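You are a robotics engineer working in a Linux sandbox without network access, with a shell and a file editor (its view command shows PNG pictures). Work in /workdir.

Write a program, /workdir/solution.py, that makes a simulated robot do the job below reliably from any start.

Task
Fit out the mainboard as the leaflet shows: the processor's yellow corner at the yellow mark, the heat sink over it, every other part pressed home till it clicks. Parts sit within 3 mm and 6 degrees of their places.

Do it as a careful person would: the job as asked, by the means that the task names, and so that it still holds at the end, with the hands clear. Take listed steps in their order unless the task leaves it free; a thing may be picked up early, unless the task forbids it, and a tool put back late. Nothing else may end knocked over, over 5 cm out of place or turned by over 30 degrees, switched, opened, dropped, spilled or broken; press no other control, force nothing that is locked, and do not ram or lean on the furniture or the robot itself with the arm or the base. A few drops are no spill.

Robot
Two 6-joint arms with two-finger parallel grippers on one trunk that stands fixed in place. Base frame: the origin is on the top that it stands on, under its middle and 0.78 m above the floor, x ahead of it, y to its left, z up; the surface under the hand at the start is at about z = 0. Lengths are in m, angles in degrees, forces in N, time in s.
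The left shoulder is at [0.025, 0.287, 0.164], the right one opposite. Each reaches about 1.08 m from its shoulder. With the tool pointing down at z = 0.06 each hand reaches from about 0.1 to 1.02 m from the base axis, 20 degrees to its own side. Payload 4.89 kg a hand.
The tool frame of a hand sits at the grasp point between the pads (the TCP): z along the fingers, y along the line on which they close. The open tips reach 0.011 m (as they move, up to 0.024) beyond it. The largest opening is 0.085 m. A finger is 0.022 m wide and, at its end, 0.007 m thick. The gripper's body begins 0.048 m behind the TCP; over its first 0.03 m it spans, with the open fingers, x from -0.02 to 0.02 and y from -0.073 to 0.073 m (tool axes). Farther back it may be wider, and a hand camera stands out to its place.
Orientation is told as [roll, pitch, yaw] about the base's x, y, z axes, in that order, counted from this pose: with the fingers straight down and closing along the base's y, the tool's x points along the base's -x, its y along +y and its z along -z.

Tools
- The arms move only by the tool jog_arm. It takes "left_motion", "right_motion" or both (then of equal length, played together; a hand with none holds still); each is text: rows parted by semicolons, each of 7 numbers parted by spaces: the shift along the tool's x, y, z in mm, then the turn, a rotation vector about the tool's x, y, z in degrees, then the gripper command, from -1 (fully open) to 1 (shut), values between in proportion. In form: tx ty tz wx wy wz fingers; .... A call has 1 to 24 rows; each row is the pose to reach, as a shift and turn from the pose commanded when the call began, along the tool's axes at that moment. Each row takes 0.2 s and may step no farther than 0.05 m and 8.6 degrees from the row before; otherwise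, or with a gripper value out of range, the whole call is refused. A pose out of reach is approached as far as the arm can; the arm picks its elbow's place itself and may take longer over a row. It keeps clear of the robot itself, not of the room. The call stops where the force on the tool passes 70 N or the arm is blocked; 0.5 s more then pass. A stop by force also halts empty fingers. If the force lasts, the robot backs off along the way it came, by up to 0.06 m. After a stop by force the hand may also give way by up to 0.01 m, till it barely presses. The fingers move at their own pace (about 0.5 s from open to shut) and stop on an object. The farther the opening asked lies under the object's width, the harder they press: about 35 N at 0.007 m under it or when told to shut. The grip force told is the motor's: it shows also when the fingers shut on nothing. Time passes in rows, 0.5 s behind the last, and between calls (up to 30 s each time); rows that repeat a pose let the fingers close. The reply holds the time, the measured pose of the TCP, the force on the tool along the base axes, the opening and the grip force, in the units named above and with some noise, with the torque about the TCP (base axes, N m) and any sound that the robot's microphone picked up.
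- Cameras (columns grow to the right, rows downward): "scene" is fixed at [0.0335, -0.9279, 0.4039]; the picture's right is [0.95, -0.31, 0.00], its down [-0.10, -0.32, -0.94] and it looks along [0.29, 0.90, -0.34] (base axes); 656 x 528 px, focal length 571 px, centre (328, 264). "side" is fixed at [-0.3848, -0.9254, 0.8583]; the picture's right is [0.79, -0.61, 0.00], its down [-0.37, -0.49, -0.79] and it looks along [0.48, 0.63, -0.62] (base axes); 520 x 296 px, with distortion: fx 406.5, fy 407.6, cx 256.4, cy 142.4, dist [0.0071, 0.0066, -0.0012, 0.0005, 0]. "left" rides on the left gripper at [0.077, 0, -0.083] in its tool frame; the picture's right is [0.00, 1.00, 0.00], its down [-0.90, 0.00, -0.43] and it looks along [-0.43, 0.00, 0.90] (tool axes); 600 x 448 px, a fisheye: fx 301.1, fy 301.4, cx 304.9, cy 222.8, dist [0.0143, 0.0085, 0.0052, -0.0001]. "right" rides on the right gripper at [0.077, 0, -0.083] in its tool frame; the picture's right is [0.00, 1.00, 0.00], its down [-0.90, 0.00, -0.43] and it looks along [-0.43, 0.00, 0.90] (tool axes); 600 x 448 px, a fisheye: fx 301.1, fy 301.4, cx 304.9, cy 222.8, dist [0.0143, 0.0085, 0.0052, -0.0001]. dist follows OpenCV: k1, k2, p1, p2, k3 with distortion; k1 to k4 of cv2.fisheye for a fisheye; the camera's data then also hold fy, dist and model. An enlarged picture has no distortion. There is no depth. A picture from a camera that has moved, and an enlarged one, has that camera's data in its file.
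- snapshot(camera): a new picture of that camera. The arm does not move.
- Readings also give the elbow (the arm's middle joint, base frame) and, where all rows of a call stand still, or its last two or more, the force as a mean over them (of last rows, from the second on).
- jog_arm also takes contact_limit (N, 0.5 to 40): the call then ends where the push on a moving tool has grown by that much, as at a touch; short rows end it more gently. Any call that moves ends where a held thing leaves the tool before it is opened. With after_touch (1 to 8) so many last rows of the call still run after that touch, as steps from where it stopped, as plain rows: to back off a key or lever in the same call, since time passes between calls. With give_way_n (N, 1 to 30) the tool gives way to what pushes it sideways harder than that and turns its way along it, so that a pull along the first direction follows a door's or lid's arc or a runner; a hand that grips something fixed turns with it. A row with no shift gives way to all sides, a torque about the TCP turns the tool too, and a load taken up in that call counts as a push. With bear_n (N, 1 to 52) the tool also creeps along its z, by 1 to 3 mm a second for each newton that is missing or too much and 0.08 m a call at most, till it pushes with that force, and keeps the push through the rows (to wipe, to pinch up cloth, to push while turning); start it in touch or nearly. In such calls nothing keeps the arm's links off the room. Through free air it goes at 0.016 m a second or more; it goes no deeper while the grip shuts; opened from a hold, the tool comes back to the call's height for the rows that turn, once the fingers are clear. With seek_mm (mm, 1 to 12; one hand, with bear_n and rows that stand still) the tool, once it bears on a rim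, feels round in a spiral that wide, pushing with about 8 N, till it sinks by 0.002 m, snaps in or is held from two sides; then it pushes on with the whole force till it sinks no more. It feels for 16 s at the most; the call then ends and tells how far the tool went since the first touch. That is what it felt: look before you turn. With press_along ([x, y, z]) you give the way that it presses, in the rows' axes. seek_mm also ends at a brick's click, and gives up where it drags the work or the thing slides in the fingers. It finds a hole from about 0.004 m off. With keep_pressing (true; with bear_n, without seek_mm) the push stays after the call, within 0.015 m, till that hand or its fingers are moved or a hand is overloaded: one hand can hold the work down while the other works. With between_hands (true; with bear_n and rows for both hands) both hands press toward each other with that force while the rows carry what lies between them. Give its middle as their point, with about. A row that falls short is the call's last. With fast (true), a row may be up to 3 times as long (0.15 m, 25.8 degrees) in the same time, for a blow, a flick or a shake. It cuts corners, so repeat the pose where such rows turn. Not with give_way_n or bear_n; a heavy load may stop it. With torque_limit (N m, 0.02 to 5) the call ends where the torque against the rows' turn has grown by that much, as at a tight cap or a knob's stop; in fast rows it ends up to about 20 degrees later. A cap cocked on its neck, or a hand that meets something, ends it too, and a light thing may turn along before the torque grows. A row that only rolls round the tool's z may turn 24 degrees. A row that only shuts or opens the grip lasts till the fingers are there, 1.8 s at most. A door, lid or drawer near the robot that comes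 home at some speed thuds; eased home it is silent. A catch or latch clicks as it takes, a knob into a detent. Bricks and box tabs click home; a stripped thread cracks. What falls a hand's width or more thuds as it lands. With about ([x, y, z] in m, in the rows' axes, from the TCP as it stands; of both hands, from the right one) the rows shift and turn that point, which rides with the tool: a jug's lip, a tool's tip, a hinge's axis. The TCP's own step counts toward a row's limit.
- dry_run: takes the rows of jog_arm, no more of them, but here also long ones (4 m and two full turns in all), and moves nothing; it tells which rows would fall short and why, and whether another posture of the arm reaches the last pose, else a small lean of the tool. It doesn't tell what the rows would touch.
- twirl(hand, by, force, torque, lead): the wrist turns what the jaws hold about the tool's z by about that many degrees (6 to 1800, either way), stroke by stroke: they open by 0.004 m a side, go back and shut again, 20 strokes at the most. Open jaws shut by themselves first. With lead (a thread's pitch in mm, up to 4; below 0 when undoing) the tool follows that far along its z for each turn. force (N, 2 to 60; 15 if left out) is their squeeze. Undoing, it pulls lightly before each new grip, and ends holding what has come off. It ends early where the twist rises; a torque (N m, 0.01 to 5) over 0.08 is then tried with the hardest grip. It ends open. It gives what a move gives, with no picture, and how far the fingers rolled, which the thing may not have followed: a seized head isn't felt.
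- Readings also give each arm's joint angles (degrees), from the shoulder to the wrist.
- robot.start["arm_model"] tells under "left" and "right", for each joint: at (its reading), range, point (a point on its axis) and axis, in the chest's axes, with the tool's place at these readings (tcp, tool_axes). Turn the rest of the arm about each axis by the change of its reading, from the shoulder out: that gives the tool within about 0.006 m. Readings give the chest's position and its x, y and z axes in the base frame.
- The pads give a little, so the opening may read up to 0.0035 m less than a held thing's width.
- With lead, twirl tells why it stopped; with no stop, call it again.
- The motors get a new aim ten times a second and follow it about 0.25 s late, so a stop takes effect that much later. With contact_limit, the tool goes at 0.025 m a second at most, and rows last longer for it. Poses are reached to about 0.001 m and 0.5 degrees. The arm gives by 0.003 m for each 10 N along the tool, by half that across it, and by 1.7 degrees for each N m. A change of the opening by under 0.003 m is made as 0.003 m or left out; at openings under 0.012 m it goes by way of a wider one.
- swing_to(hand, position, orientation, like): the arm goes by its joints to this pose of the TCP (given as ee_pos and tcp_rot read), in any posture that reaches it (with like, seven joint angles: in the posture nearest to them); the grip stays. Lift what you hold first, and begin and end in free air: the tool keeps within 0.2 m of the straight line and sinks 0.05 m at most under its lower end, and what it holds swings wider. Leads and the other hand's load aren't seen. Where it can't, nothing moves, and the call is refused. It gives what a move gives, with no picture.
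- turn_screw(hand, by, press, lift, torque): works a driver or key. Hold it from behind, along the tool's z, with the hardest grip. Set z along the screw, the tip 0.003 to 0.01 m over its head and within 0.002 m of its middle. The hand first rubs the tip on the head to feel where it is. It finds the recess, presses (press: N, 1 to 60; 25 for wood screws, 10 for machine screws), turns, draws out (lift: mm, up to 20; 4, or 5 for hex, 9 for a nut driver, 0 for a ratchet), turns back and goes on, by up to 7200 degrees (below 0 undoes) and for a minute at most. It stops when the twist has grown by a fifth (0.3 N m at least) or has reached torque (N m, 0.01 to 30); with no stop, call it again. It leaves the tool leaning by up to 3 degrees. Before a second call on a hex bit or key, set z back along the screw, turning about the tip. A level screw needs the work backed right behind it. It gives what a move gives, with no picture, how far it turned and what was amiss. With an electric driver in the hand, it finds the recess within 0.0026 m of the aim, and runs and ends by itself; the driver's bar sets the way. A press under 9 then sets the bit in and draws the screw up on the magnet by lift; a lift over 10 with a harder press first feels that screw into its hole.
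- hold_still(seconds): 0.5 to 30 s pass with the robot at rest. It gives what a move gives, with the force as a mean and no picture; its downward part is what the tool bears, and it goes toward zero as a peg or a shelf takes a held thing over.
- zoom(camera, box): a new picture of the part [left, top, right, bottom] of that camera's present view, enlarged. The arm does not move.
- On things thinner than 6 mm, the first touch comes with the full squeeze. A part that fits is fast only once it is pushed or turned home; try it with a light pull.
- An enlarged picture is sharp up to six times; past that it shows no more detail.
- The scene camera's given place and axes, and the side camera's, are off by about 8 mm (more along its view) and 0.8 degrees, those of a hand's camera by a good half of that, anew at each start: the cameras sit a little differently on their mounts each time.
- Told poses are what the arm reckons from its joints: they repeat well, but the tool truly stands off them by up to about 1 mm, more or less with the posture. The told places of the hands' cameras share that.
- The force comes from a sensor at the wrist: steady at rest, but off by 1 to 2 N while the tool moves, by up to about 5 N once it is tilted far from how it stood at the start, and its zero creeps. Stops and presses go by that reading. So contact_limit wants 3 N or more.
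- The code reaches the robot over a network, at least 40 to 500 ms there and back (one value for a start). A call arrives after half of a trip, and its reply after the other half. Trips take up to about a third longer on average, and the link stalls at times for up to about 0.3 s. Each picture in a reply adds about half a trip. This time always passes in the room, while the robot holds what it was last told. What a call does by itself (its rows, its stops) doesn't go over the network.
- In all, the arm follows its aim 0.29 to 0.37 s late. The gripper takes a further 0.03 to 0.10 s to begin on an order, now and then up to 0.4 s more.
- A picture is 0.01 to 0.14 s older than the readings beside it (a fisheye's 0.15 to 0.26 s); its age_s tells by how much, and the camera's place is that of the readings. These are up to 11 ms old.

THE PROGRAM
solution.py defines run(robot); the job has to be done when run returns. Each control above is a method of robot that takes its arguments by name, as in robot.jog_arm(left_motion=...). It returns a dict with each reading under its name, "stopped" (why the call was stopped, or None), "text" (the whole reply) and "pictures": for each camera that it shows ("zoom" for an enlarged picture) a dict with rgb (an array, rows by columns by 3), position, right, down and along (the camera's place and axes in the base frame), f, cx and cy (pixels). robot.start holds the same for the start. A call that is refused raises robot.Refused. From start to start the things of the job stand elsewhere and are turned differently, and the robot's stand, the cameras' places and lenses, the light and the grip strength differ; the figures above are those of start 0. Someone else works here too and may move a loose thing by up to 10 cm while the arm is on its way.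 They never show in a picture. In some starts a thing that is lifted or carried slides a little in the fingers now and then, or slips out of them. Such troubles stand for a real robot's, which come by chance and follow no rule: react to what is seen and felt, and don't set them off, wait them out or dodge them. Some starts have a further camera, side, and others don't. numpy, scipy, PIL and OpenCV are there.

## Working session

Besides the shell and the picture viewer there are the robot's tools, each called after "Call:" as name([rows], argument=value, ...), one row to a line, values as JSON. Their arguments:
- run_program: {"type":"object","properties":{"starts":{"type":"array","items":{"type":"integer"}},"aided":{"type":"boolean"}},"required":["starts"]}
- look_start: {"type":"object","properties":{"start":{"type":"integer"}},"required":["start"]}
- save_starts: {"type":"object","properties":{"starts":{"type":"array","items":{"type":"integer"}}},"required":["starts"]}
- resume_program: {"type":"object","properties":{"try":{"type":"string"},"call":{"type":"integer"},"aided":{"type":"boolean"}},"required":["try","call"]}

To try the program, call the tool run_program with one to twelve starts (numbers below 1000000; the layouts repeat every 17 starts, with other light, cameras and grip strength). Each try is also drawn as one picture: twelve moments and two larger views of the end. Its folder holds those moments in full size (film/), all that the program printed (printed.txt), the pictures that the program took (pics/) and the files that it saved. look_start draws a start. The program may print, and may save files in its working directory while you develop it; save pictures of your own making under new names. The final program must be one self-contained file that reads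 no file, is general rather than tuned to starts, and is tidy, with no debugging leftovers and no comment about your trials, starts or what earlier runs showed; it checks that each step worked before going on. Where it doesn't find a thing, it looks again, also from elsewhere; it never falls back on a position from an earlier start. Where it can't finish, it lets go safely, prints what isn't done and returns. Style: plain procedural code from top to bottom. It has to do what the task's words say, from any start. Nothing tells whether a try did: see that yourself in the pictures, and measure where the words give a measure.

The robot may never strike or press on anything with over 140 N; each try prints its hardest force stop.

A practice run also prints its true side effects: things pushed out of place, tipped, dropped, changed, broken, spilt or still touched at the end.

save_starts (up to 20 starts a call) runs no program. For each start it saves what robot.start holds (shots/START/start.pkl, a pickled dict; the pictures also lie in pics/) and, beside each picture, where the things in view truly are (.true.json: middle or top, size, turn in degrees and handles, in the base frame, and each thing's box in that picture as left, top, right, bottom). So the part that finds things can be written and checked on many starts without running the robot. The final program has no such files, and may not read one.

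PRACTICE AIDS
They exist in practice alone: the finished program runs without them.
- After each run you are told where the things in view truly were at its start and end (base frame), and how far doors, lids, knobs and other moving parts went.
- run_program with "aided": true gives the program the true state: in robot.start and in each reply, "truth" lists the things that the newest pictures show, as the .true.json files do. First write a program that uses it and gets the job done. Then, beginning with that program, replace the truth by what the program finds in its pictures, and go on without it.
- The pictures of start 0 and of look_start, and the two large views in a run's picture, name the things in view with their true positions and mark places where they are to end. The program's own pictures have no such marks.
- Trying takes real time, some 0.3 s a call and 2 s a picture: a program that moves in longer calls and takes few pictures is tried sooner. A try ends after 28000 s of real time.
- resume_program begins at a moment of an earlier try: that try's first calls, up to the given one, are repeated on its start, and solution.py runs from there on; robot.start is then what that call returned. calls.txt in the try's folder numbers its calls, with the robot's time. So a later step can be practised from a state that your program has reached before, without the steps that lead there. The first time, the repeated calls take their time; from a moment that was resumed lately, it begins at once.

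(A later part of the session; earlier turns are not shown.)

```bash
cd /workdir && cat src/g_plan.py
```

```text
# ---------------------------------------------------------------- how each part is taken and where it goes

SPINS = [turn(EZ, degrees) for degrees in range(0, 360, 15)]
ALL_ROUND = range(-180, 180, 15)


def pinches(centre, closing, width, face, tilts, depths, offsets=(0,), up=EZ, drawback=0.0):
    """Ways to take a part by two opposite faces, each with a cost that falls as more of the face is under the pads.

    face gives their half sizes, across and up. The tool is tilted about the line on which it closes;
    its tips go past the centre by a depth, and it stands beside it by an offset.
    """
    axes = frame(np.array(centre, float), np.cross(closing, up), up)
    grid = np.linspace(-0.95, 0.95, 20)
    points = np.array([[u * face[0], 0, v * face[1]] for u in grid for v in grid])
    found = []
    for tilt in tilts:
        way = turn(EY, tilt) @ DOWN
        across, ahead = points @ way[:3, 0], points @ way[:3, 2]
        for depth in depths:
            for offset in offsets:
                inset = np.minimum(11 - np.abs(across - offset), depth - ahead)
                area = 4 * face[0] * face[1] * np.clip(inset / 1.5, 0, 1).mean()
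                cost = drawback + 15 / np.sqrt(area + 1e-3) + 0.04 * abs(offset)
                found += [dict(pose=axes @ way @ shift(offset, 0, depth - tip_ahead(width)) @ side, width=width, cost=cost,
                               way=(int(np.argmax(closing)), tilt, n)) for n, side in enumerate(HALVES)
                          if area > min(14, 2 * face[0] * face[1])]
    return found


def card_pinches(name):
    """By its top edge, by its bracket, by its plate on either side of its cooler, and across its height."""
    front, top, tab = (KINDS[name][measure] for measure in ("front", "top", "tab"))
    return (pinches((0, 0, top - 1.5), EX, 3, (30, 1.5), (0,), (1.3,))
            + pinches((-6.2, front + 1, top + 6), EY, 2, (8.8, 6), range(-180, 180, 10), range(0, 8), range(-9, 10), drawback=3)
            + [grasp for y in KINDS[name]["bare"] for grasp in
               pinches((0, y, top - 6), EX, 1.6, (11, 6), (0, -20, 20, -40, 40), (0, 5), (0, -4, 4), drawback=5)]
            + [grasp for y, foot, drawback in ((0, 0, 3), (-tab / 2 - 14, 9, 4), (tab / 2 + 14, 9, 4)) for grasp in
               pinches((0, y, (foot + top) / 2), EZ, top - foot, (10, 0.8), (0, 180), (1.5, 2.5, 5, 8), up=EX, drawback=drawback)])


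STEPS = (0, -3, 3, -5, 5, -7, 7, -9, 9)
# turns: how the part may be turned and still be the same. entry: how far over its seat it begins to meet it.
# clicks: whether it has to be pressed home. stands: where it can be stood up, if not on the bench.
# short: how far over its seat it is let go, to be pressed home afterwards. lean: how far the tool may lean at its seat.
HANDLING = {
    "processor": dict(turns=[np.eye(4)], entry=3, clicks=False,
                      stands=("tray", [shift(z=14.8) @ quarter for quarter in QUARTERS]),
                      grasps=pinches((0, 0, 2.2), EX, 37.5, (15, 2.2), (0,), (1.9, 1.2))
                      + pinches((0, 0, 2.2), EX, 37.5, (15, 2.2), ALL_ROUND, (-4, -2, 0, 1.2, 3), STEPS, drawback=1)),
    "regulator heat sink": dict(turns=HALVES, entry=4, clicks=True,
                                grasps=pinches((0, 0, 13), EX, 14, (20, 11), (0, -15, 15), (3, 0, -3))
                                + pinches((0, 0, 12), EX, 14, (20, 11), range(30, 331, 15), (-10, -5, 0), drawback=0.5)
                                + pinches((0, 0, 12), EY, 42, (7, 12), ALL_ROUND, (-3, 0, 3, 5), STEPS, drawback=0.3)),
    "chipset heat sink": dict(turns=HALVES, entry=4, clicks=True,
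                              grasps=[grasp for closing in (EY, EX) for grasp in
                                      pinches((0, 0, 9), closing, 34, (17, 9), ALL_ROUND, (-2, 1, 4), (0, -5, 5))]),
    "beeper": dict(turns=SPINS, entry=5.5, clicks=True,
                   stands=("tray", [shift(*TRAY_WELLS[4][:2], 14.6)]),
                   grasps=pinches((0, 0, 6), EY, 14, (2.5, 6), ALL_ROUND, (2, 3, 4, 5), STEPS)
                   + pinches((0, 0, 3.25), EZ, 17.5, (4, 4), (0, -15, 15), (4,), up=EX, drawback=2)),
    "coin cell": dict(turns=SPINS, entry=3.5, clicks=True, short=5.5, stands=("tray", [shift(0, -58, 14.8)]),
                      grasps=pinches((0, 0, 1.6), EY, 20, (8, 1.6), (0,), (2.2,))
                      + pinches((0, 0, 1.6), EY, 20, (8, 1.6), (0,), (1.0, 0.6), drawback=0.5)
                      + pinches((0, 0, 1.6), EY, 20, (3, 1.6), ALL_ROUND, (1, 2, 3, 4), STEPS, drawback=1)),
    "memory stick": dict(turns=[np.eye(4)], entry=7, clicks=True,
                         stands=("rack", [shift(*row[:2], 8.2) @ half for row in RACK_WELLS for half in HALVES]),
                         grasps=pinches((0, 0, 24), EY, 5.2, (55, 11.6), (0, -15, 15), (2, -2), (0, -20, 20, -40, 40))
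                         + pinches((0, 0, 24), EY, 5.2, (55, 11.6), (0,), (-5.5, -8.6), (0, -30, 30), drawback=1)
                         + [grasp for x in (-52, 0, 52) for depth, drawback in ((1.9, 1.6), (2.5, 1), (5, 1)) for grasp in
                            pinches((x, 0, 17.8), EZ, 35.6, (14, 2.6), (0, 180), (depth,), up=EY, drawback=drawback)]),
    "round heat sink": dict(turns=HALVES, entry=12.5, clicks=False,
                            grasps=[grasp for closing in (EX, EY) for grasp in
                                    pinches((0, 0, 28.5), closing, 55.8, (14, 1.5), (0,), (6,))]),
    "push pin": dict(turns=SPINS, entry=8.5, clicks=True,
                     stands=("tray", [shift(*row[:2], 17.2) for row in TRAY_WELLS[:4]]),
                     grasps=pinches((0, 0, 17), EY, 14, (2.5, 7), ALL_ROUND, (2, 3, 4, 5, 6.5), STEPS)
                     + pinches((0, 0, 7.75), EZ, 32.5, (4, 4), (0, -15, 15), (4,), up=EX, drawback=2)),
    "fan": dict(turns=QUARTERS, entry=5, clicks=True,
                grasps=pinches((0, 0, 7.5), EY, 50, (20, 7.5), ALL_ROUND, (-1, 2, 4), (0, -5, 5))),
    "blue card": dict(turns=[np.eye(4)], entry=7.7, clicks=True, short=5.5, lean=72, grasps=card_pinches("blue card"),
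                      stands=("holder", [shift(*HOLDER_WELLS[0][:2], 8.2) @ half for half in HALVES])),
    "yellow card": dict(turns=[np.eye(4)], entry=7.7, clicks=True, short=5.5, lean=72, grasps=card_pinches("yellow card"),
                        stands=("holder", [shift(*HOLDER_WELLS[1][:2], 8.2) @ half for half in HALVES])),
}

# The leaflet's steps in their order: the part, what it goes on, and its place there.
JOB = ([("processor", "board", shift(0, 0, 17))]
       + [("regulator heat sink", "board", shift(65, y, 14)) for y in (26, -26)]
       + [("chipset heat sink", "board", shift(-115, -80, 14)), ("beeper", "board", shift(-91, -46, 19)),
          ("coin cell", "board", shift(-129, -26, 17))]
       + [("memory stick", "board", shift(-5, y, 14.3)) for y in MEMORY_ROWS]
       + [("round heat sink", "board", shift(0, 0, 21.4))]
       + [("push pin", "round heat sink", shift(x, y, 3)) for x, y in ((40, 40), (-40, -40), (40, -40), (-40, 40))]
       + [("fan", "round heat sink", shift(0, 0, 30)),
          ("yellow card", "board", shift(-135, 72, 14.5)), ("blue card", "board", shift(-95, 47, 14.3))])


# ---------------------------------------------------------------- planning a move


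def lean_costs(poses, grasp, limit, low_camera):
    """For each pose of a part, what it costs that the tool leans, and that its camera is on the low side."""
    lean = np.degrees(np.arccos(np.clip(-poses[:, 2, :3] @ grasp["pose"][:3, 2], -1, 1)))
    dip = np.maximum(0, -poses[:, 2, :3] @ grasp["pose"][:3, 0])
    return np.where(lean <= limit, 1.5 * (lean / limit) ** 2 + low_camera * dip, np.inf)


def fits(name, grasp):
    """Whether the fingers keep clear of the rest of the part in this grasp."""
    if "fits" not in grasp:
        fingers = carried(grasp["pose"], finger_solids(grasp["width"] + 2, grasp["width"] + 6))
        grasp["fits"] = gap(fingers, KINDS[NAMES[name]]["solids"], 1) > 0.9
    return grasp["fits"]


def cheapest_reach(hand, grasp, poses, costs, around, wrist, known, finger_room=0.5):
    """Of these poses of a part, the one at which the hand holds it with most ease: its cost, number and wrist angle."""
    best = (np.inf, None, None)
    fingers = finger_solids(grasp["width"], grasp["width"] + 4)
    for n in np.argsort(costs):
        if costs[n] >= best[0]:
            break
        tool, key = poses[n] @ grasp["pose"], (hand, n, grasp["way"], *grasp["pose"][:3, 3] // 8)
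        if key not in known:
            passed = (tool, tool @ shift(z=-45), shift(z=25) @ tool)
            known[key] = min(arm_room(hand, pose, around) for pose in passed), joints_for(hand, tool)
        room, q = known[key]
        if room >= 0:
            cost = costs[n] + 0.05 * max(0, 15 - room) + abs(q[5] - wrist) / 500
            room = gap(carried(tool, fingers), around, 4) if cost < best[0] else -99
            if room > finger_room and cost + 0.12 * (4 - room) ** 2 < best[0]:
                best = cost + 0.12 * (4 - room) ** 2, n, q[5]
    return best


def plan_move(name, targets, lean_limit, shunned=(), drawbacks=0.0):
    """The best hand and grasp to bring a part to one of these poses, or None.

    shunned lists what has failed: hands, hands with ways to grasp, and None for each time that no plan was found;
    then the fingers may brush other things. Gives the hand, the grasp, how the part's frame is turned for it,
    and the target's number.
    """
    if len(targets) == 0:
        return None
    handling = HANDLING[things[name]["kind"]]
    starts = things[name]["pose"] @ np.array(handling["turns"])
    targets = shift(z=handling.get("short", 0.7)) @ np.array(targets)
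    around = {hand: all_round(hand, [name]) for hand in HANDS}
    ways, leans = {grasp["way"]: grasp for grasp in handling["grasps"]}, {}
    for way, grasp in ways.items():
        at_start, at_end = lean_costs(starts, grasp, 62, 0.2), lean_costs(targets, grasp, lean_limit, 1.5) + drawbacks
        leans[way] = at_start.min() + at_end.min(), at_start, at_end
    awkward = {hand: 0.8 * (hand != now["hand"]) + 1.5 * is_across(hand, starts[0]) + 0.5 * shunned.count(hand) for hand in HANDS}
    options = [(grasp["cost"] + awkward[hand] + 2.0 * failures, hand, grasp)
               for grasp in handling["grasps"] for hand in HANDS if (failures := shunned.count((hand, grasp["way"]))) < 2]
    best, known_starts, known_ends = (np.inf, None), {}, {}
    for cost, hand, grasp in sorted(options, key=lambda option: option[0] + leans[option[2]["way"]][0]):
        least, at_start, at_end = leans[grasp["way"]]
        if cost + least >= best[0]:
            break
        if not fits(name, grasp):
            continue
        first, start, wrist = cheapest_reach(hand, grasp, starts, at_start, around[hand], joints_of(hand)[5], known_starts,
                                             0.5 - min(2, shunned.count(None)))
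        if cost + first + at_end.min() < best[0]:
            second, end, _ = cheapest_reach(hand, grasp, targets, at_end, around[hand], wrist, known_ends)
            if cost + first + second < best[0]:
                best = cost + first + second, (hand, grasp, handling["turns"][start], end)
    return best[1]


def free_spots(name, count=5):
    """Places on the bench with room round them, near the part and the board."""
    radius = KINDS[things[name]["kind"]]["radius"]
    around = standing_about([name])[1:]
    spots = [np.array([x, y, 0.0]) for x in range(160, 661, 25) for y in range(-480, 481, 25)]
    spots.sort(key=lambda spot: np.linalg.norm(spot - middle_of(name)) + 1.2 * np.linalg.norm(spot - middle_of("board")))
    chosen = []
    for spot in spots:
        if len(chosen) < count and all(np.linalg.norm(spot - other) > 70 for other in chosen):
            if gap(rod(spot, spot + 60 * EZ, radius)[None], around) > 24:
                chosen.append(spot)
    return chosen


def resting_poses(name, attitudes):
    """The part's poses when it is laid on the bench at a free spot, turned in one of these ways."""
    form = KINDS[things[name]["kind"]]
    poses = []
    for spot in free_spots(name):
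        for attitude in attitudes:
            centred = attitude @ shift(*-form["middle"])
            lowest = apply(centred, form["shape"]["corners"])[:, 2].min()
            poses += [shift(*spot[:2], -lowest) @ turn(EZ, yaw) @ centred for yaw in range(0, 360, 45)]
    return poses


def placed_on(fixture, places):
    """The poses of these places on a fixture, or on the bench."""
    return (things[fixture]["pose"] if fixture else np.eye(4)) @ np.array(places).reshape(-1, 4, 4)


def free_stands(name):
    """Where the part can be stood upright: on what, and its poses there."""
    handling, own = HANDLING[things[name]["kind"]], KINDS[things[name]["kind"]]["solids"]
    if "stands" not in handling:
        return None, resting_poses(name, [np.eye(4)])
    fixture, places = handling["stands"]
    if fixture not in things:
        return None, []
    around = standing_about([name, fixture])
    return fixture, [place @ spin for place in places for spin in handling["turns"]
                     if gap(carried(things[fixture]["pose"] @ place, own), around) > 2]


def lying_places(name):
    return None, resting_poses(name, steady_attitudes(name))


def offers_at(meeting, giver, grasp, grasps, around):
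    """The grasps by which the other hand can take a part that is held out in this pose, the best first."""
    tool = meeting @ grasp["pose"]
    if tool[2, 2] > -0.2 or arm_room(giver, tool, around) < 15:
        return []
    arm = arm_solids(giver, joints_for(giver, tool), finger_solids(grasp["width"], grasp["width"]))
    around = np.vstack([around, grown(arm, OWN_ROOM)])
    return [offer for offer in sorted(grasps, key=lambda offer: offer["cost"])
            if offer["way"][:2] == (1, 0) and abs((offer["pose"] - grasp["pose"])[0, 3]) > 65
            and all(arm_room(OTHER[giver], meeting @ offer["pose"] @ shift(z=-back), around) > 15 for back in (0, 45))]


def plan_hand_over(name):
    """A hand and a grasp by which to hold a part out, the part's pose then, and the other hand's grasps; or None."""
    grasps, pose = HANDLING[things[name]["kind"]]["grasps"], things[name]["pose"][None]
    around = standing_about([name])
    meetings = [shift(x, 0, z) @ quarter @ turn(EX, roll) for x, z in ((330, 130), (280, 190))
                for quarter in HALVES + QUARTERS[1::2] for roll in (45, -45)]
    takings = [(grasp["cost"] + cheapest_reach(hand, grasp, pose, lean_costs(pose, grasp, 62, 0), around, 0, {}, -0.8)[0], hand, grasp)
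               for hand in HANDS for grasp in grasps if grasp["width"] > 20 and abs(grasp["pose"][0, 3]) > 20]
    for cost, giver, grasp in sorted(takings, key=lambda taking: taking[0] + 2 * is_across(taking[1], pose[0])):
        for meeting in meetings if cost < np.inf else []:
            offers = offers_at(meeting, giver, grasp, grasps, around)
            if offers:
                return giver, grasp, meeting, offers
    return None


def holds_on(name, hand, pose, around):
    """For each way to grasp a part in this pose, the best grasp of this hand with its cost; the cheapest first."""
    known, found = {}, {}
    for grasp in sorted(HANDLING[NAMES[name]]["grasps"], key=lambda grasp: grasp["cost"]):
        lean = lean_costs(pose[None], grasp, 62, 0)
        if grasp["way"] not in found and lean < np.inf and fits(name, grasp):
            cost = grasp["cost"] + cheapest_reach(hand, grasp, pose[None], lean, around, 0, known)[0]
            found.update({grasp["way"]: (cost, grasp)} if cost < np.inf else {})
    return sorted(found.values(), key=lambda hold: hold[0])


def plan_parting(name, other):
    """A hand and a grasp by which to hold out a card with another stuck to it, its pose then, and a grasp of the other; or None."""
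    pose, stuck = things[name]["pose"], inverse(things[name]["pose"]) @ things[other]["pose"]
    around = standing_about([name, other])
    for hand in sorted(HANDS, key=lambda hand: is_across(hand, pose)):
        for _, grasp in holds_on(name, hand, pose, standing_about([name])):
            for half in HALVES:
                meeting = shift(330, 0, 150) @ half @ turn(EY, -90 * np.sign(pose[2, 0])) @ shift(*-stuck[:3, 3] / 2)
                tool = meeting @ grasp["pose"]
                if (MIRROR[hand] @ tool)[1, 3] < -50 and arm_room(hand, tool, around) > 15:
                    arm = grown(arm_solids(hand, joints_for(hand, tool), finger_solids(WIDEST, WIDEST)), 3 * OWN_ROOM)
                    in_the_way = np.vstack([around, arm, carried(meeting, KINDS[NAMES[name]]["solids"])])
                    for _, offer in holds_on(other, OTHER[hand], meeting @ stuck, in_the_way):
                        return hand, grasp, meeting, offer
    return None
```

```bash
cd /workdir && cat src/h_find.py; cat dbg.py; cat sumlog.py; cat cl.sh
```

```text
# ---------------------------------------------------------------- finding things

MAT = np.array([92.0, 130, 166])
PALETTE = [("mat", MAT), ("mat", (45, 68, 92)), ("black", (35, 37, 41)), ("black", (55, 57, 60)), ("grey", (96, 101, 107)),
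           ("pale", (145, 152, 156)), ("pale", (195, 212, 226)), ("cream", (180, 178, 158)), ("orange", (225, 118, 42)),
           ("orange", (130, 65, 22)), ("yellow", (200, 165, 60)), ("yellow", (70, 54, 16)), ("blue", (18, 42, 90)),
           ("blue", (55, 95, 165)), ("blue", (65, 82, 165)), ("blue", (50, 62, 101)), ("red", (150, 62, 58)), ("red", (66, 40, 42)),
           ("green", (40, 94, 64)), ("green", (88, 123, 99))]
TINTS = ["unseen", *dict(PALETTE)]
UPRIGHT, ON_SIDE, ON_END, UPSIDE_DOWN, LEANING = np.eye(4), turn(EY, 90), turn(EX, 90), turn(EY, 180), turn(EY, 25)


def numbers_of(tints):
    return [TINTS.index(tint) for tint in tints.split()]


def look(tints, body, attitudes=(UPRIGHT,), more="", rim=False, swing=180, marks=()):
    """How a thing stands out: the tints and the shape of its outline, how it may lie, and its other tints.

    With rim, the first piece is a plain border on which other things may lie. swing is how far it may be turned.
    marks are pieces, with their tints, that tell which way round it is.
    """
    shape = make_shape(body, max(1.2, np.ptp(np.vstack(body), axis=0).max() / 30))
    return dict(tints=numbers_of(tints), all_tints=numbers_of(tints + " " + more), shape=shape, attitudes=attitudes,
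                rim=rim, swing=swing, marks=marks)


def pieces_of(kind_name, count):
    return KINDS[kind_name]["shape"]["pieces"][:count]


ANY_FACE = (UPRIGHT, ON_SIDE, ON_END, UPSIDE_DOWN)
# In the order in which they are looked for: what has been found no longer misleads the search for the rest.
LOOKS = {
    "board": look("cream green blue black pale grey", [box(-162, 92, -138, 154, 0, 8), box(-150, 80, -114, 130, 8, 12)],
                  more="yellow", rim=True, marks=[(box(-150, 80, -114, 130, 11, 12), "green")]),
    "leaflet": look("cream pale grey green", pieces_of("leaflet", 2), more="black blue red orange yellow",
                    rim=True, swing=60),
    "round heat sink": look("pale black orange grey cream", [block(0, 0, 96, 96, 0, 3), block(0, 0, 56, 56, 27, 32)],
                            more="yellow", rim=True),
    "blue card": look("blue", pieces_of("blue card", 2)[1:], (ON_SIDE, inverse(ON_SIDE)), "pale"),
    "yellow card": look("yellow", pieces_of("yellow card", 2), (ON_SIDE, inverse(ON_SIDE)), "pale cream"),
    "tray": look("grey", pieces_of("tray", 1)),
    "rack": look("pale grey red black", pieces_of("rack", 1), rim=True),
    "holder": look("pale grey", pieces_of("holder", 1)),
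    "memory stick": look("red", [block(10, 0, 113, 5.2, 9, 35.6)], (ON_END, inverse(ON_END)), "black green pale",
                         marks=[(block(0, 0, 133, 1.3, 0, 4), "yellow"), (pieces_of("memory stick", 2)[1], "pale")]),
    "fan": look("black grey blue pale", pieces_of("fan", 1)),
    "chipset heat sink": look("yellow", [block(0, 0, 34, 34, 0, 18)], ANY_FACE, "black"),
    "regulator heat sink": look("blue", [block(0, 0, 14, 42, 0, 24)], ANY_FACE, "black"),
    "processor": look("pale green yellow", pieces_of("processor", 2), (UPRIGHT, LEANING), "black",
                      marks=[(pieces_of("processor", 3)[2], "yellow orange")]),
    "push pin": look("orange", [cone(7, 7, 10, 24, sides=12), cone(5.5, 5.5, 0, 10, sides=12)], (ON_SIDE, UPSIDE_DOWN), "pale"),
    "coin cell": look("pale", [cone(10, 10, 0, 3.2, sides=12)], (UPRIGHT, LEANING), "black"),
    "beeper": look("black", [cone(7, 7, 0, 12, sides=12), cone(2.4, 2.4, -5.5, 0, sides=8)], (ON_SIDE, UPSIDE_DOWN), "pale"),
}
FIXTURES = ("board", "tray", "rack", "holder")
gains = dict(left=np.ones(3), right=np.ones(3))  # by hand: what brings the mat to its usual colour
handled, dropped = set(), set()  # the names of the parts that have been in a hand, and that have left it unawares
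PITCH = 2.0


def steady_attitudes(name):
    """How a part can be laid on the bench."""
    if "card" in name:
        return [inverse(ON_SIDE) @ turn(EZ, -KINDS[name]["slope"])]
    return [attitude for attitude in LOOKS[things[name]["kind"]]["attitudes"] if attitude[2, 2] > -0.5 and attitude is not LEANING]


def level_attitude(pose):
    """How a part would lie on the bare bench: on the face that is lowest in this pose."""
    faces = (UPRIGHT, UPSIDE_DOWN, ON_SIDE, inverse(ON_SIDE), ON_END, inverse(ON_END))
    return max(faces, key=lambda attitude: attitude[2, :3] @ pose[2, :3])


def is_upright(name):
    return level_attitude(things[name]["pose"]) is UPRIGHT


def set_gains(hand, views):
    colours = np.vstack([view["rgb"][::8, ::8].reshape(-1, 3) for view in views]).astype(float)
    red, green, blue = colours.T
    gains[hand] = MAT / np.median(colours[(blue > 1.4 * red) & (green > 1.2 * red) & (green > 50)], axis=0)


def hue_space(rgb):
    red, green, blue = np.moveaxis(np.log(np.asarray(rgb, np.float32) + 15), -1, 0)
    return np.stack([red - green, blue - green, 0.33 * green], axis=-1)


def tints_of(view):
    """The tint of each pixel; none where the robot hides the bench."""
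    if "tints" not in view:
        hues = hue_space(cv2.GaussianBlur(view["rgb"], (0, 0), 0.8) * gains[view["hand"]])
        nearest = cKDTree(hue_space([rgb for _, rgb in PALETTE])).query(hues)[1]
        view["tints"] = np.array([TINTS.index(tint) for tint, _ in PALETTE], np.uint8)[nearest]
        size, eye = view["tints"].shape[::-1], view["pose"][:3, 3]
        ways = rays(view, level_grid((4, 4), size, 0, 8)[..., :2])
        own = np.vstack([view["arms"], FOOT, carried(view["tool"], finger_solids(view["opening"], view["opening"]))])
        blocked = behind(own, eye + ways.reshape(-1, 3) * eye[2] / np.maximum(-ways.reshape(-1, 3)[:, 2:], 0.2), eye)
        view["tints"][cv2.resize(blocked.reshape(ways.shape[:2]).astype(np.float32), size) > 0.1] = 0
    return view["tints"]


def unexplained(view, name):
    """The view's tints without those of the other known things. A part that has been handled may lie on the board."""
    tints = tints_of(view).copy()
    for other, thing in things.items():
        seen = LOOKS[thing["kind"]]
        skipped = other == name or in_hand(other) or other == "board" and name in handled
        for number, piece in enumerate([] if skipped else seen["shape"]["pieces"]):
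            area = silhouette(view, thing["pose"], piece)
            if area.any():
                area = cv2.dilate(area, np.ones((5, 5))) > 0
                own = [n for n in seen["all_tints"] if n < TINTS.index("orange") or number > 0 or not seen["rim"]]
                tints[area] = np.where(np.isin(tints[area], own), TINTS.index("mat") * (thing["kind"] in FIXTURES), tints[area])
    return tints


def outline_view(view, name):
    """The view with only the outline of what has this thing's tints."""
    tints = unexplained(view, name)
    slit = 2 * int(1.6 * view["f"] / view["pose"][2, 3]) + 1
    marked = np.isin(tints, LOOKS[things[name]["kind"]]["tints"]).astype(np.float32)
    marked = cv2.morphologyEx(marked, cv2.MORPH_CLOSE, cv2.getStructuringElement(cv2.MORPH_ELLIPSE, (slit, slit)))
    marked[tints == 0] = np.nan
    return dict(view, outline=marked, edges=4 * cv2.GaussianBlur(marked, (7, 7), 1.5)[..., None])


def resting(form, attitude):
    """The pose in which a shape lies on the bench in this attitude, with its middle over the origin."""
    corners = apply(attitude, form["corners"])
    low, high = corners.min(axis=0), corners.max(axis=0)
    return shift(*-(low + high)[:2] / 2, -low[2]) @ attitude


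def from_above(outlines, grid):
    """For each point of a level grid, from -1 to 1: how far these views agree that it is inside their outlines."""
    seen = []
    for view in outlines:
        pixels = project(view, grid)
        seen.append(np.where(in_picture(view, pixels), sample(view["outline"], pixels), np.nan))
    return (np.nansum(2 * np.array(seen) - 1, axis=0) / (np.isfinite(seen).sum(axis=0) + 0.3)).astype(np.float32)


def board_middle(views):
    """Roughly where the board is, by its green; None if there is too little of that."""
    grid = level_grid(*bench_area(), 12, 5)
    green = [dict(view, outline=np.where(tints_of(view), tints_of(view) == TINTS.index("green"), np.float32("nan")))
             for view in views]
    share = cv2.blur(np.maximum(from_above(green, grid), 0), (49, 49), borderType=cv2.BORDER_CONSTANT)
    DEBUG("note", "green", share.max())
    return grid[share > 0.9 * share.max()].mean(axis=0) if share.max() > 0.08 else None


def likely_poses(kind_name, outlines, low, high, floor):
    """For the few places at this height where the thing's outline best covers its tints: the poses to try there."""
    grid = level_grid(low, high, floor + 10, PITCH)
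    plan = from_above(outlines, grid)
    form, radius = LOOKS[kind_name]["shape"], KINDS[kind_name]["radius"]
    half, rim = int(radius / PITCH) + 8, 2 * int(np.clip(radius / 10, 2, 6)) + 1
    poses, responses, turns = [], [], np.array(HANDLING.get(kind_name, {}).get("turns", [UPRIGHT]))
    for attitude in LOOKS[kind_name]["attitudes"]:
        for yaw in np.arange(-LOOKS[kind_name]["swing"], LOOKS[kind_name]["swing"], 30 if radius < 28 else 15 if radius < 60 else 7.5):
            pose = turn(EZ, yaw) @ resting(form, attitude)
            if all(np.abs(pose @ turns - other)[:, :3, :3].max(axis=(1, 2)).min() > 0.01 for other in poses):
                inside = np.zeros((2 * half + 1, 2 * half + 1), np.float32)
                corners = (apply(pose, form["corners"])[:, :2] / PITCH + half) * 16
                cv2.fillConvexPoly(inside, cv2.convexHull(corners.astype(np.int32)), 1, shift=4)
                around = cv2.dilate(inside, np.ones((rim, rim))) - inside
                poses.append(pose)
                responses.append(cv2.filter2D(plan, -1, inside / inside.sum() - around / around.sum(),
                                              borderType=cv2.BORDER_CONSTANT).ravel())
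    responses, spots, places = np.array(responses), grid.reshape(-1, 3)[:, :2], []
    while len(places) < 3 and responses.max() > 0.25:
        near = np.flatnonzero(np.linalg.norm(spots - spots[responses.max(axis=0).argmax()], axis=1) < 0.6 * radius + 5)
        values, best = responses[:, near].max(axis=1), near[responses[:, near].argmax(axis=1)]
        places.append([shift(*spots[best[n]], floor) @ poses[n] for n in np.argsort(-values)[:12] if values[n] > 0.75 * values.max()])
        responses[:, near] = 0
    return places


def likelihood(name, pose):
    """How well a loose part may be in this pose: not sunk into the bench or a plate, not inside a thing, not in the air."""
    form, others = KINDS[NAMES[name]], np.vstack([ROOM[:1], on_bench([name])])
    own, plates = carried(pose, form["solids"]), [solids_of(other)[:1] for other in FIXTURES if other in things]
    core = carried(pose @ shift(*form["middle"]), solid(0, 0, 0, 0, 0, 0))
    return (np.interp(gap(own, np.vstack([ROOM[:1]] + plates), 1), (-10, -2), (0.67, 1))
            * np.interp(gap(core, others, 1), (-2, 0), (0.5, 1)) * np.interp(gap(own, others, 12), (3, 12), (1, 0.6)))


def raised(name, pose):
    """The pose lifted till a loose part is no longer inside a fixture or a fitted part."""
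    below = np.vstack([ROOM[:1]] + [solids_of(other) for other in (*FIXTURES, *fitted) if other in things])
    while NAMES[name] in HANDLING and gap(carried(pose, KINDS[NAMES[name]]["solids"]), below, 1) < -0.3:
        pose = shift(z=0.5) @ pose
    return pose


def best_views(views, points, count):
    """The views that show a good part of these points from nearest by."""
    views = [view for view in views if in_picture(view, project(view, points), 10).mean() > 0.25]
    return sorted(views, key=lambda view: np.linalg.norm(view["pose"][:3, 3] - points.mean(axis=0)))[:count]


def silhouette(view, pose, piece):
    """The pixels that a convex piece covers."""
    area, corners = np.zeros(view["rgb"].shape[:2], np.uint8), apply(pose, piece)
    corners = corners[apply(inverse(view["pose"]), corners)[:, 2] > 20]
    if len(corners) > 2:
        cv2.fillConvexPoly(area, cv2.convexHull(project(view, corners).round().astype(np.int32)), 1)
    return area


def filled(kind_name, pose, outlines, enough=1.0):
    """The share of a thing's silhouette that shows its tints; no view counts for more than enough."""
    form, shares, weights = LOOKS[kind_name]["shape"], [], []
    for view in outlines:
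        inside = np.concatenate([view["outline"][silhouette(view, pose, piece) > 0] for piece in form["pieces"]])
        shown = 1.05 - behind(view["covers"], apply(pose, form["points"][::4]), view["pose"][:3, 3]).mean()
        shares.append(min(enough, np.nansum(inside) / (np.isfinite(inside).sum() + 1)))
        weights.append(shown * np.isfinite(inside).sum() + 1)
    return np.average(shares, weights=weights)


def marks_shown(kind_name, pose, views):
    """How many of a thing's marks these views show in their places."""
    shown = 0.0
    for piece, tints in LOOKS[kind_name]["marks"]:
        inside = np.concatenate([tints_of(view)[silhouette(view, pose, piece) > 0] for view in views])
        shown += min(1.0, 2 * np.isin(inside, numbers_of(tints)).sum() / (len(inside) + 1))
    return shown


def try_pose(name, pose, views, outlines, level=True, rough=True):
    """Fits the thing from this pose on: if that is rough, first by its outline; then by all its edges.

    With level, it keeps its height and doesn't tilt. Gives a score and the pose.
    """
    kind_name = things[name]["kind"]
    form, size = LOOKS[kind_name]["shape"], max(1.0, KINDS[kind_name]["radius"] / 45)
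    centre, count = apply(pose, KINDS[kind_name]["middle"]), 5 if size < 2 else 10
    views, outlines = (best_views(some, apply(pose, form["points"]), count) for some in (views, outlines))
    if not views:
        return 0.0, pose
    free = np.array([1, 1, not level, not level, not level, 1])
    pose, covered = fit_edges(form, pose, outlines, rough * free * [4, 4, 2, 5, 5, 10],
                              (6 * size, 4 * size, 3 * size, 2 * size, 2) if rough else (2,), shift(*centre))
    grain = max(0.5, 1.2 * np.linalg.norm(views[-1]["pose"][:3, 3] - centre) / views[-1]["f"])
    pose, score = fit_edges(KINDS[kind_name]["shape"], pose, views, free * [1, 1, 1, 2, 2, 2], (1.5 * size, 1.2, grain), shift(*centre))
    likely = (1 if level else 0.9) * (likelihood(name, pose) if kind_name in HANDLING else 1)
    score += 0.5 * covered + 0.2 * marks_shown(kind_name, pose, views)
    return score * filled(kind_name, pose, outlines, 0.45) / 0.45 * likely, pose


def usual_poses(kind_name):
    """The poses of a part in those of its stands that no other part takes."""
    fixture, places = HANDLING.get(kind_name, {}).get("stands", (None, []))
    taken = [middle_of(other) for other in things if things[other]["kind"] == kind_name]
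    return [pose for pose in things[fixture]["pose"] @ np.array(places)
            if np.linalg.norm(apply(pose, KINDS[kind_name]["middle"]) - taken, axis=1).min() > 8] if fixture in things else []


def levelled(kind_name, pose):
    """The pose tipped about the thing's middle till the face that is lowest lies level."""
    middle, up = apply(pose, KINDS[kind_name]["middle"]), pose[:3, :3] @ level_attitude(pose)[2, :3]
    return shift(*middle) @ turn(np.cross(up, EZ), angle_between(up, EZ)) @ shift(*-middle) @ pose


def tipped(kind_name, pose):
    """The pose tipped about the thing's middle, toward all sides."""
    middle = apply(pose, KINDS[kind_name]["middle"])
    return [shift(*middle) @ turn(spin[:3, 0], tilt) @ shift(*-middle) @ pose for spin in SPINS[::3] for tilt in (20, 45)]


def find(name, views, low, high, least=0.45):
    """Looks for a thing in this part of the bench, and notes where it is. Tells whether it was found.

    What has fallen may lie on top of other things, and aslant.
    """
    kind_name, before, fallen = NAMES[name], things.get(name), name in dropped
    things[name], loose = dict(kind=kind_name, pose=shift(z=-1000)), kind_name in HANDLING
    views = [with_covers(view, name) for view in views]
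    outlines = [outline_view(view, name) for view in views]
    tried = [(0.0, UPRIGHT)]
    for pose in [] if fallen else usual_poses(kind_name):
        for start in [pose] + round_about(pose) * bool(before):
            score, fit = try_pose(name, start, views, outlines)
            tried.append((1.3 * score, fit))
    sure = max(score for score, _ in tried) > 0.9
    for rough in (True, False) if before else ():
        tried.append(try_pose(name, before["pose"], views, outlines, not loose, rough))
    for floor in [] if sure else [0, 14, 30, 50] if fallen else [0]:
        for number, poses in enumerate(likely_poses(kind_name, outlines, low, high, floor)):
            if number + floor == 0 or max(score for score, _ in tried) < 0.7:
                tried += [try_pose(name, raised(name, pose), views, outlines, level)
                          for pose in poses for level in {not floor, not loose}]
    for _, pose in sorted(tried, key=lambda entry: -entry[0])[:3] if fallen else []:
        tried += [try_pose(name, start, views, outlines, False) for start in tipped(kind_name, pose)]
        tried.append(try_pose(name, levelled(kind_name, pose), views, outlines, True, False))
    score, things[name]["pose"] = max(tried, key=lambda entry: entry[0])
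    DEBUG("find", name, tried)
    if score < least:
        del things[name]
        things.update({name: before} if before else {})
    return score >= least


def mark_changes(view, first):
    """Lets what looks in this picture as it did in an earlier one from the same place count as bare mat."""
    pixels = level_grid((0, 0), view["rgb"].shape[1::-1], 0, 1)[..., :2]
    before = sample(first["rgb"], project(first, on_level(view, pixels, 12)))
    change = hue_space(cv2.GaussianBlur(view["rgb"], (0, 0), 1.2)) - hue_space(cv2.GaussianBlur(before, (0, 0), 1.2))
    changed = np.linalg.norm(change - np.median(change, axis=(0, 1)), axis=2) > 0.12
    changed = cv2.morphologyEx(changed.astype(np.uint8), cv2.MORPH_OPEN, np.ones((3, 3)))
    changed = cv2.morphologyEx(changed, cv2.MORPH_CLOSE, np.ones((7, 7)))
    for name in handled - dropped:
        changed |= silhouette(view, things[name]["pose"], KINDS[NAMES[name]]["shape"]["corners"])
    tints_of(view)[(changed == 0) & (tints_of(view) > 0)] = TINTS.index("mat")
    DEBUG("change", view, before, changed)


def changes_since(firsts):
    """Takes these pictures again, to look at what has changed."""
    views = []
    for first in sorted(firsts, key=lambda view: view["hand"] != now["hand"]):
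        for view in look_from(first["hand"], first["tool"], first["subject"]):
            mark_changes(view, first)
            views.append(view)
    return views


def bench_area():
    """The corners of the part of the bench that belongs to this job."""
    y = things["board"]["pose"][1, 3] if "board" in things else 0
    return np.array([-20, y - 560]), np.array([790, y + 590])


COUNTS = {kind_name: max(1, [step[0] for step in JOB].count(kind_name)) for kind_name in LOOKS}
NAMES = {kind_name + f" {n + 1}" * (count > 1): kind_name for kind_name, count in COUNTS.items() for n in range(count)}

# ==== DEV ONLY
import pickle,time,re,os
np.set_printoptions(suppress=True,precision=2,linewidth=200)
def overlay(view,items,scale=1,gain=1.3):
    im=(255*(view['rgb'][:,:,::-1]/255.)**(1/gain)).astype('u1'); im=cv2.resize(im,None,fx=scale,fy=scale,interpolation=cv2.INTER_CUBIC)
    for it in items:
        shape,pose=it[:2]; col=it[2] if len(it)>2 else (255,0,255)
        for u in project(view,apply(pose,shape['points'][visible_edges(shape,pose,view)])):
            u=(u+.5)*scale-.5; cv2.circle(im,(int(u[0]*16),int(u[1]*16)),12,col,-1,cv2.LINE_AA,4)
    return im
def save(tag,v):
    d={k:x for k,x in v.items() if k not in('edges','tints','rgb')}; d['jpg']=cv2.imencode('.jpg',v['rgb'][:,:,::-1],[1,97])[1]
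    d['things']={n:dict(t) for n,t in things.items()}; d['held']=dict(held); d['gains']=dict(gains)
    pickle.dump(d,open(tag+'.pkl','wb'))
def keep(tag,view,items=()):
    save(tag,view); cv2.imwrite(tag+'.jpg',overlay(view,items))
def P(T): return to_step(T)
LIMIT=[2600]; COUNT=[0]; PLAIN=('mount','fingers','note'); LASTFIND=[None]; SEEN=set()
def log(*a):
    with open('log.txt','a') as f: print(f"[{now['reply']['clock']:.0f}]",*[round(float(x),2) if isinstance(x,float) else x for x in a],file=f)
def short(n): return n.replace(' heat sink','').replace('memory ','').replace('push ','').replace(' ','')
TRUE={'memory stick':'red memory stick','fan':'processor fan','blue card':'video adapter','yellow card':'network adapter'}
def err(name,T):
    k=NAMES[name]; m=apply(T,KINDS[k]['middle']); tr=now['reply'].get('truth') or []
    if isinstance(tr,dict): tr=tr.get('things',[])
    c=sorted([t for t in tr if t['name']==TRUE.get(k,k)],key=lambda t:np.linalg.norm(np.array(t['centre'])*1000-m))
    return ('TRUE-', (np.array(c[0]['centre'])*1000-m).round(1),'tilt',c[0].get('tilt')) if c else ()
def DEBUG(tag,*a):
    r=now['reply']
    if r['clock']>LIMIT[0]: LIMIT[0]=1e9; log('TIME LIMIT'); raise now['robot'].Refused('time')
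    if tag=='save': COUNT[0]+=1; save(f'{COUNT[0]:03d}_{a[0]}',a[1])
    elif tag in PLAIN:
        log(tag,*a)
        if a and isinstance(a[0],str) and a[0] in('DONE','missing'):
            pickle.dump(dict(things=things,mount=mount,gains=gains,fitted=fitted,now={k:v for k,v in now.items() if k not in('robot','reply')},clock=r['clock'],cpu=time.process_time()),open(f'state{len(fitted):02d}.pk','wb'))
    elif tag=='find':
        LASTFIND[0]=sorted([round(float(t[0]),2) for t in a[1]],reverse=True)[:3]
        if LASTFIND[0][0]<.55: log('find',a[0],LASTFIND[0])
    elif tag=='close':
        name,views=a; COUNT[0]+=1; f=f"{COUNT[0]:03d}_close_{short(name)}"; T=things[name]['pose']
        log(f,len(views),LASTFIND[0],'at',middle_of(name).round(1),'up',T[:3,2],'x',T[:3,0],*err(name,T))
        for k,v in enumerate(views[:6]): v['name']=name; keep(f+'abcdef'[k],v,[(KINDS[NAMES[name]]['shape'],T)])
    elif tag=='change':
        v,before,ch=a; COUNT[0]+=1; save(f'{COUNT[0]:03d}_change',v); cv2.imwrite(f'{COUNT[0]:03d}_changeb.jpg',np.hstack([v['rgb'][:,:,::-1]//(2-ch[:,:,None]),before[:,:,::-1]]))
    elif tag=='plan':
        name,plan,fx,places=a
        log('== PLAN',name,*((plan[0],plan[1]['way'],'cost %.2f'%plan[1]['cost'],'to',fx,P(places[plan[3]]).round(0)) if plan else ('NONE',)),'cpu %.0f'%time.process_time())
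    elif len(a)==4:
        name,view,pose,score=a; COUNT[0]+=1; f=f"{COUNT[0]:03d}_{tag}_{short(name)}"
        log(f,'moved',P(shift(*-middle_of(name))@pose@inverse(things[name]['pose'])@shift(*middle_of(name))).round(1),'score %.2f'%score,*err(name,pose),*(('before',*err(name,things[name]['pose'])) if tag=='hand' and err(name,pose) else ()))
        for k,v in enumerate(view if isinstance(view,list) else [view]):
            v['name']=name; v['fitted']=pose; keep(f+'abc'[k],v,[(KINDS[things[name]['kind']]['shape'],pose)])
    else:
        hand=a[0]; heard=[l for l in r['text'].split('\n') if l.startswith('heard')]; st=r.get('stopped') or ''
        st='touch' if 'changed by as much' in st else st[:160]
        log(tag,tool_of(hand)[:3,3].round(1),'F',np.array(r[hand+'_wrist_force']),'w %.1f'%opening_of(hand),*heard,st,P(inverse(a[1])@tool_of(hand)@held[hand][1]).round(1) if len(a)>1 and held[hand] else "")
        if tag in('sought','lost'): log('   TEXT:',' | '.join(l for l in r['text'].split('\n') if not re.match(r'(left_|right_|chest|clock)',l))[:400])
_ra=robot_agrees
def robot_agrees(hand,poses):
    ok=_ra(hand,poses)
    if not ok:
        key=(hand,tuple(poses[-1][:3,3].round(0)),round(now['reply']['clock']))
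        if key not in SEEN:
            SEEN.add(key); some=[poses[n] for n in np.unique(np.linspace(0,len(poses)-1,24).round().astype(int))]
            log('disagrees',hand,aim_of(hand)[:3,3].round(0),'->',poses[-1][:3,3].round(0),len(poses),now['robot'].dry_run(**rows_text(hand,some))['text'][22:200])
    return ok
_jog=jog
def jog(hand,poses,opening=None,**o):
    st=_jog(hand,poses,opening,**o); t=now['reply']['text']
    if st and ('contact_limit' not in o and 'bear_n' not in o or 'changed by' not in st and 'bear_n' not in o) or ('heard' in t and 'snap' not in t): log('!! jog',hand,st,[l for l in t.split('\n') if l.startswith('heard')],tool_of(hand)[:3,3].round(0),[l[:200] for l in t.split('\n') if 'short' in l])
    return st
import sys,glob,re
run=sys.argv[1]
for d in sorted(glob.glob(f'runs/{run}_start*'),key=lambda d:int(d.split('start')[1])):
    L=open(d+'/log.txt').read().split('\n')[:-1]; done=sum('DONE' in l for l in L)
    print('##',d[5:],'done',done,L[-1][:8],open(d+'/printed.txt').read().strip().split('\n')[-1][:90] if glob.glob(d+'/printed.txt') else '')
    out=[]
    for i,l in enumerate(L):
        m=re.search(r'_hand_\S+ moved \[(.*?)\]',l)
        big=m and max(abs(float(x)) for x in m.group(1).split())>2
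        low=re.search(r'_(pre|hand|seat|seated)_.*score 0\.[0-3]',l)
        if re.search(r'TROUBLE|!!|searching|no move|put failed|setting down|sought|blocked|missing \[.+\]|NONE|INDUCED',l) and 'sank and' not in l and not re.search(r'fell short .. .* ..$',l) or big or low or ' tips ' in l and 'coincell' not in ''.join(L[i-8:i]):
            out.append('    '+re.sub(r'\s+',' ',l.replace('the commanded pose is now the measured one','').replace('note ',''))[:130])
    n=int(sys.argv[2]) if len(sys.argv)>2 else 10
    print('\n'.join(out[:n])+(f'\n    ... {len(out)-n} more' if len(out)>n else ''),end='\n' if out else '')
#!/bin/bash
# compact log
sed -E 's/the commanded pose is now the measured one//; s/ +/ /g; s/\[ /[/g; s/ \]/]/g' "$@" | cut -c1-${W:-170}
```

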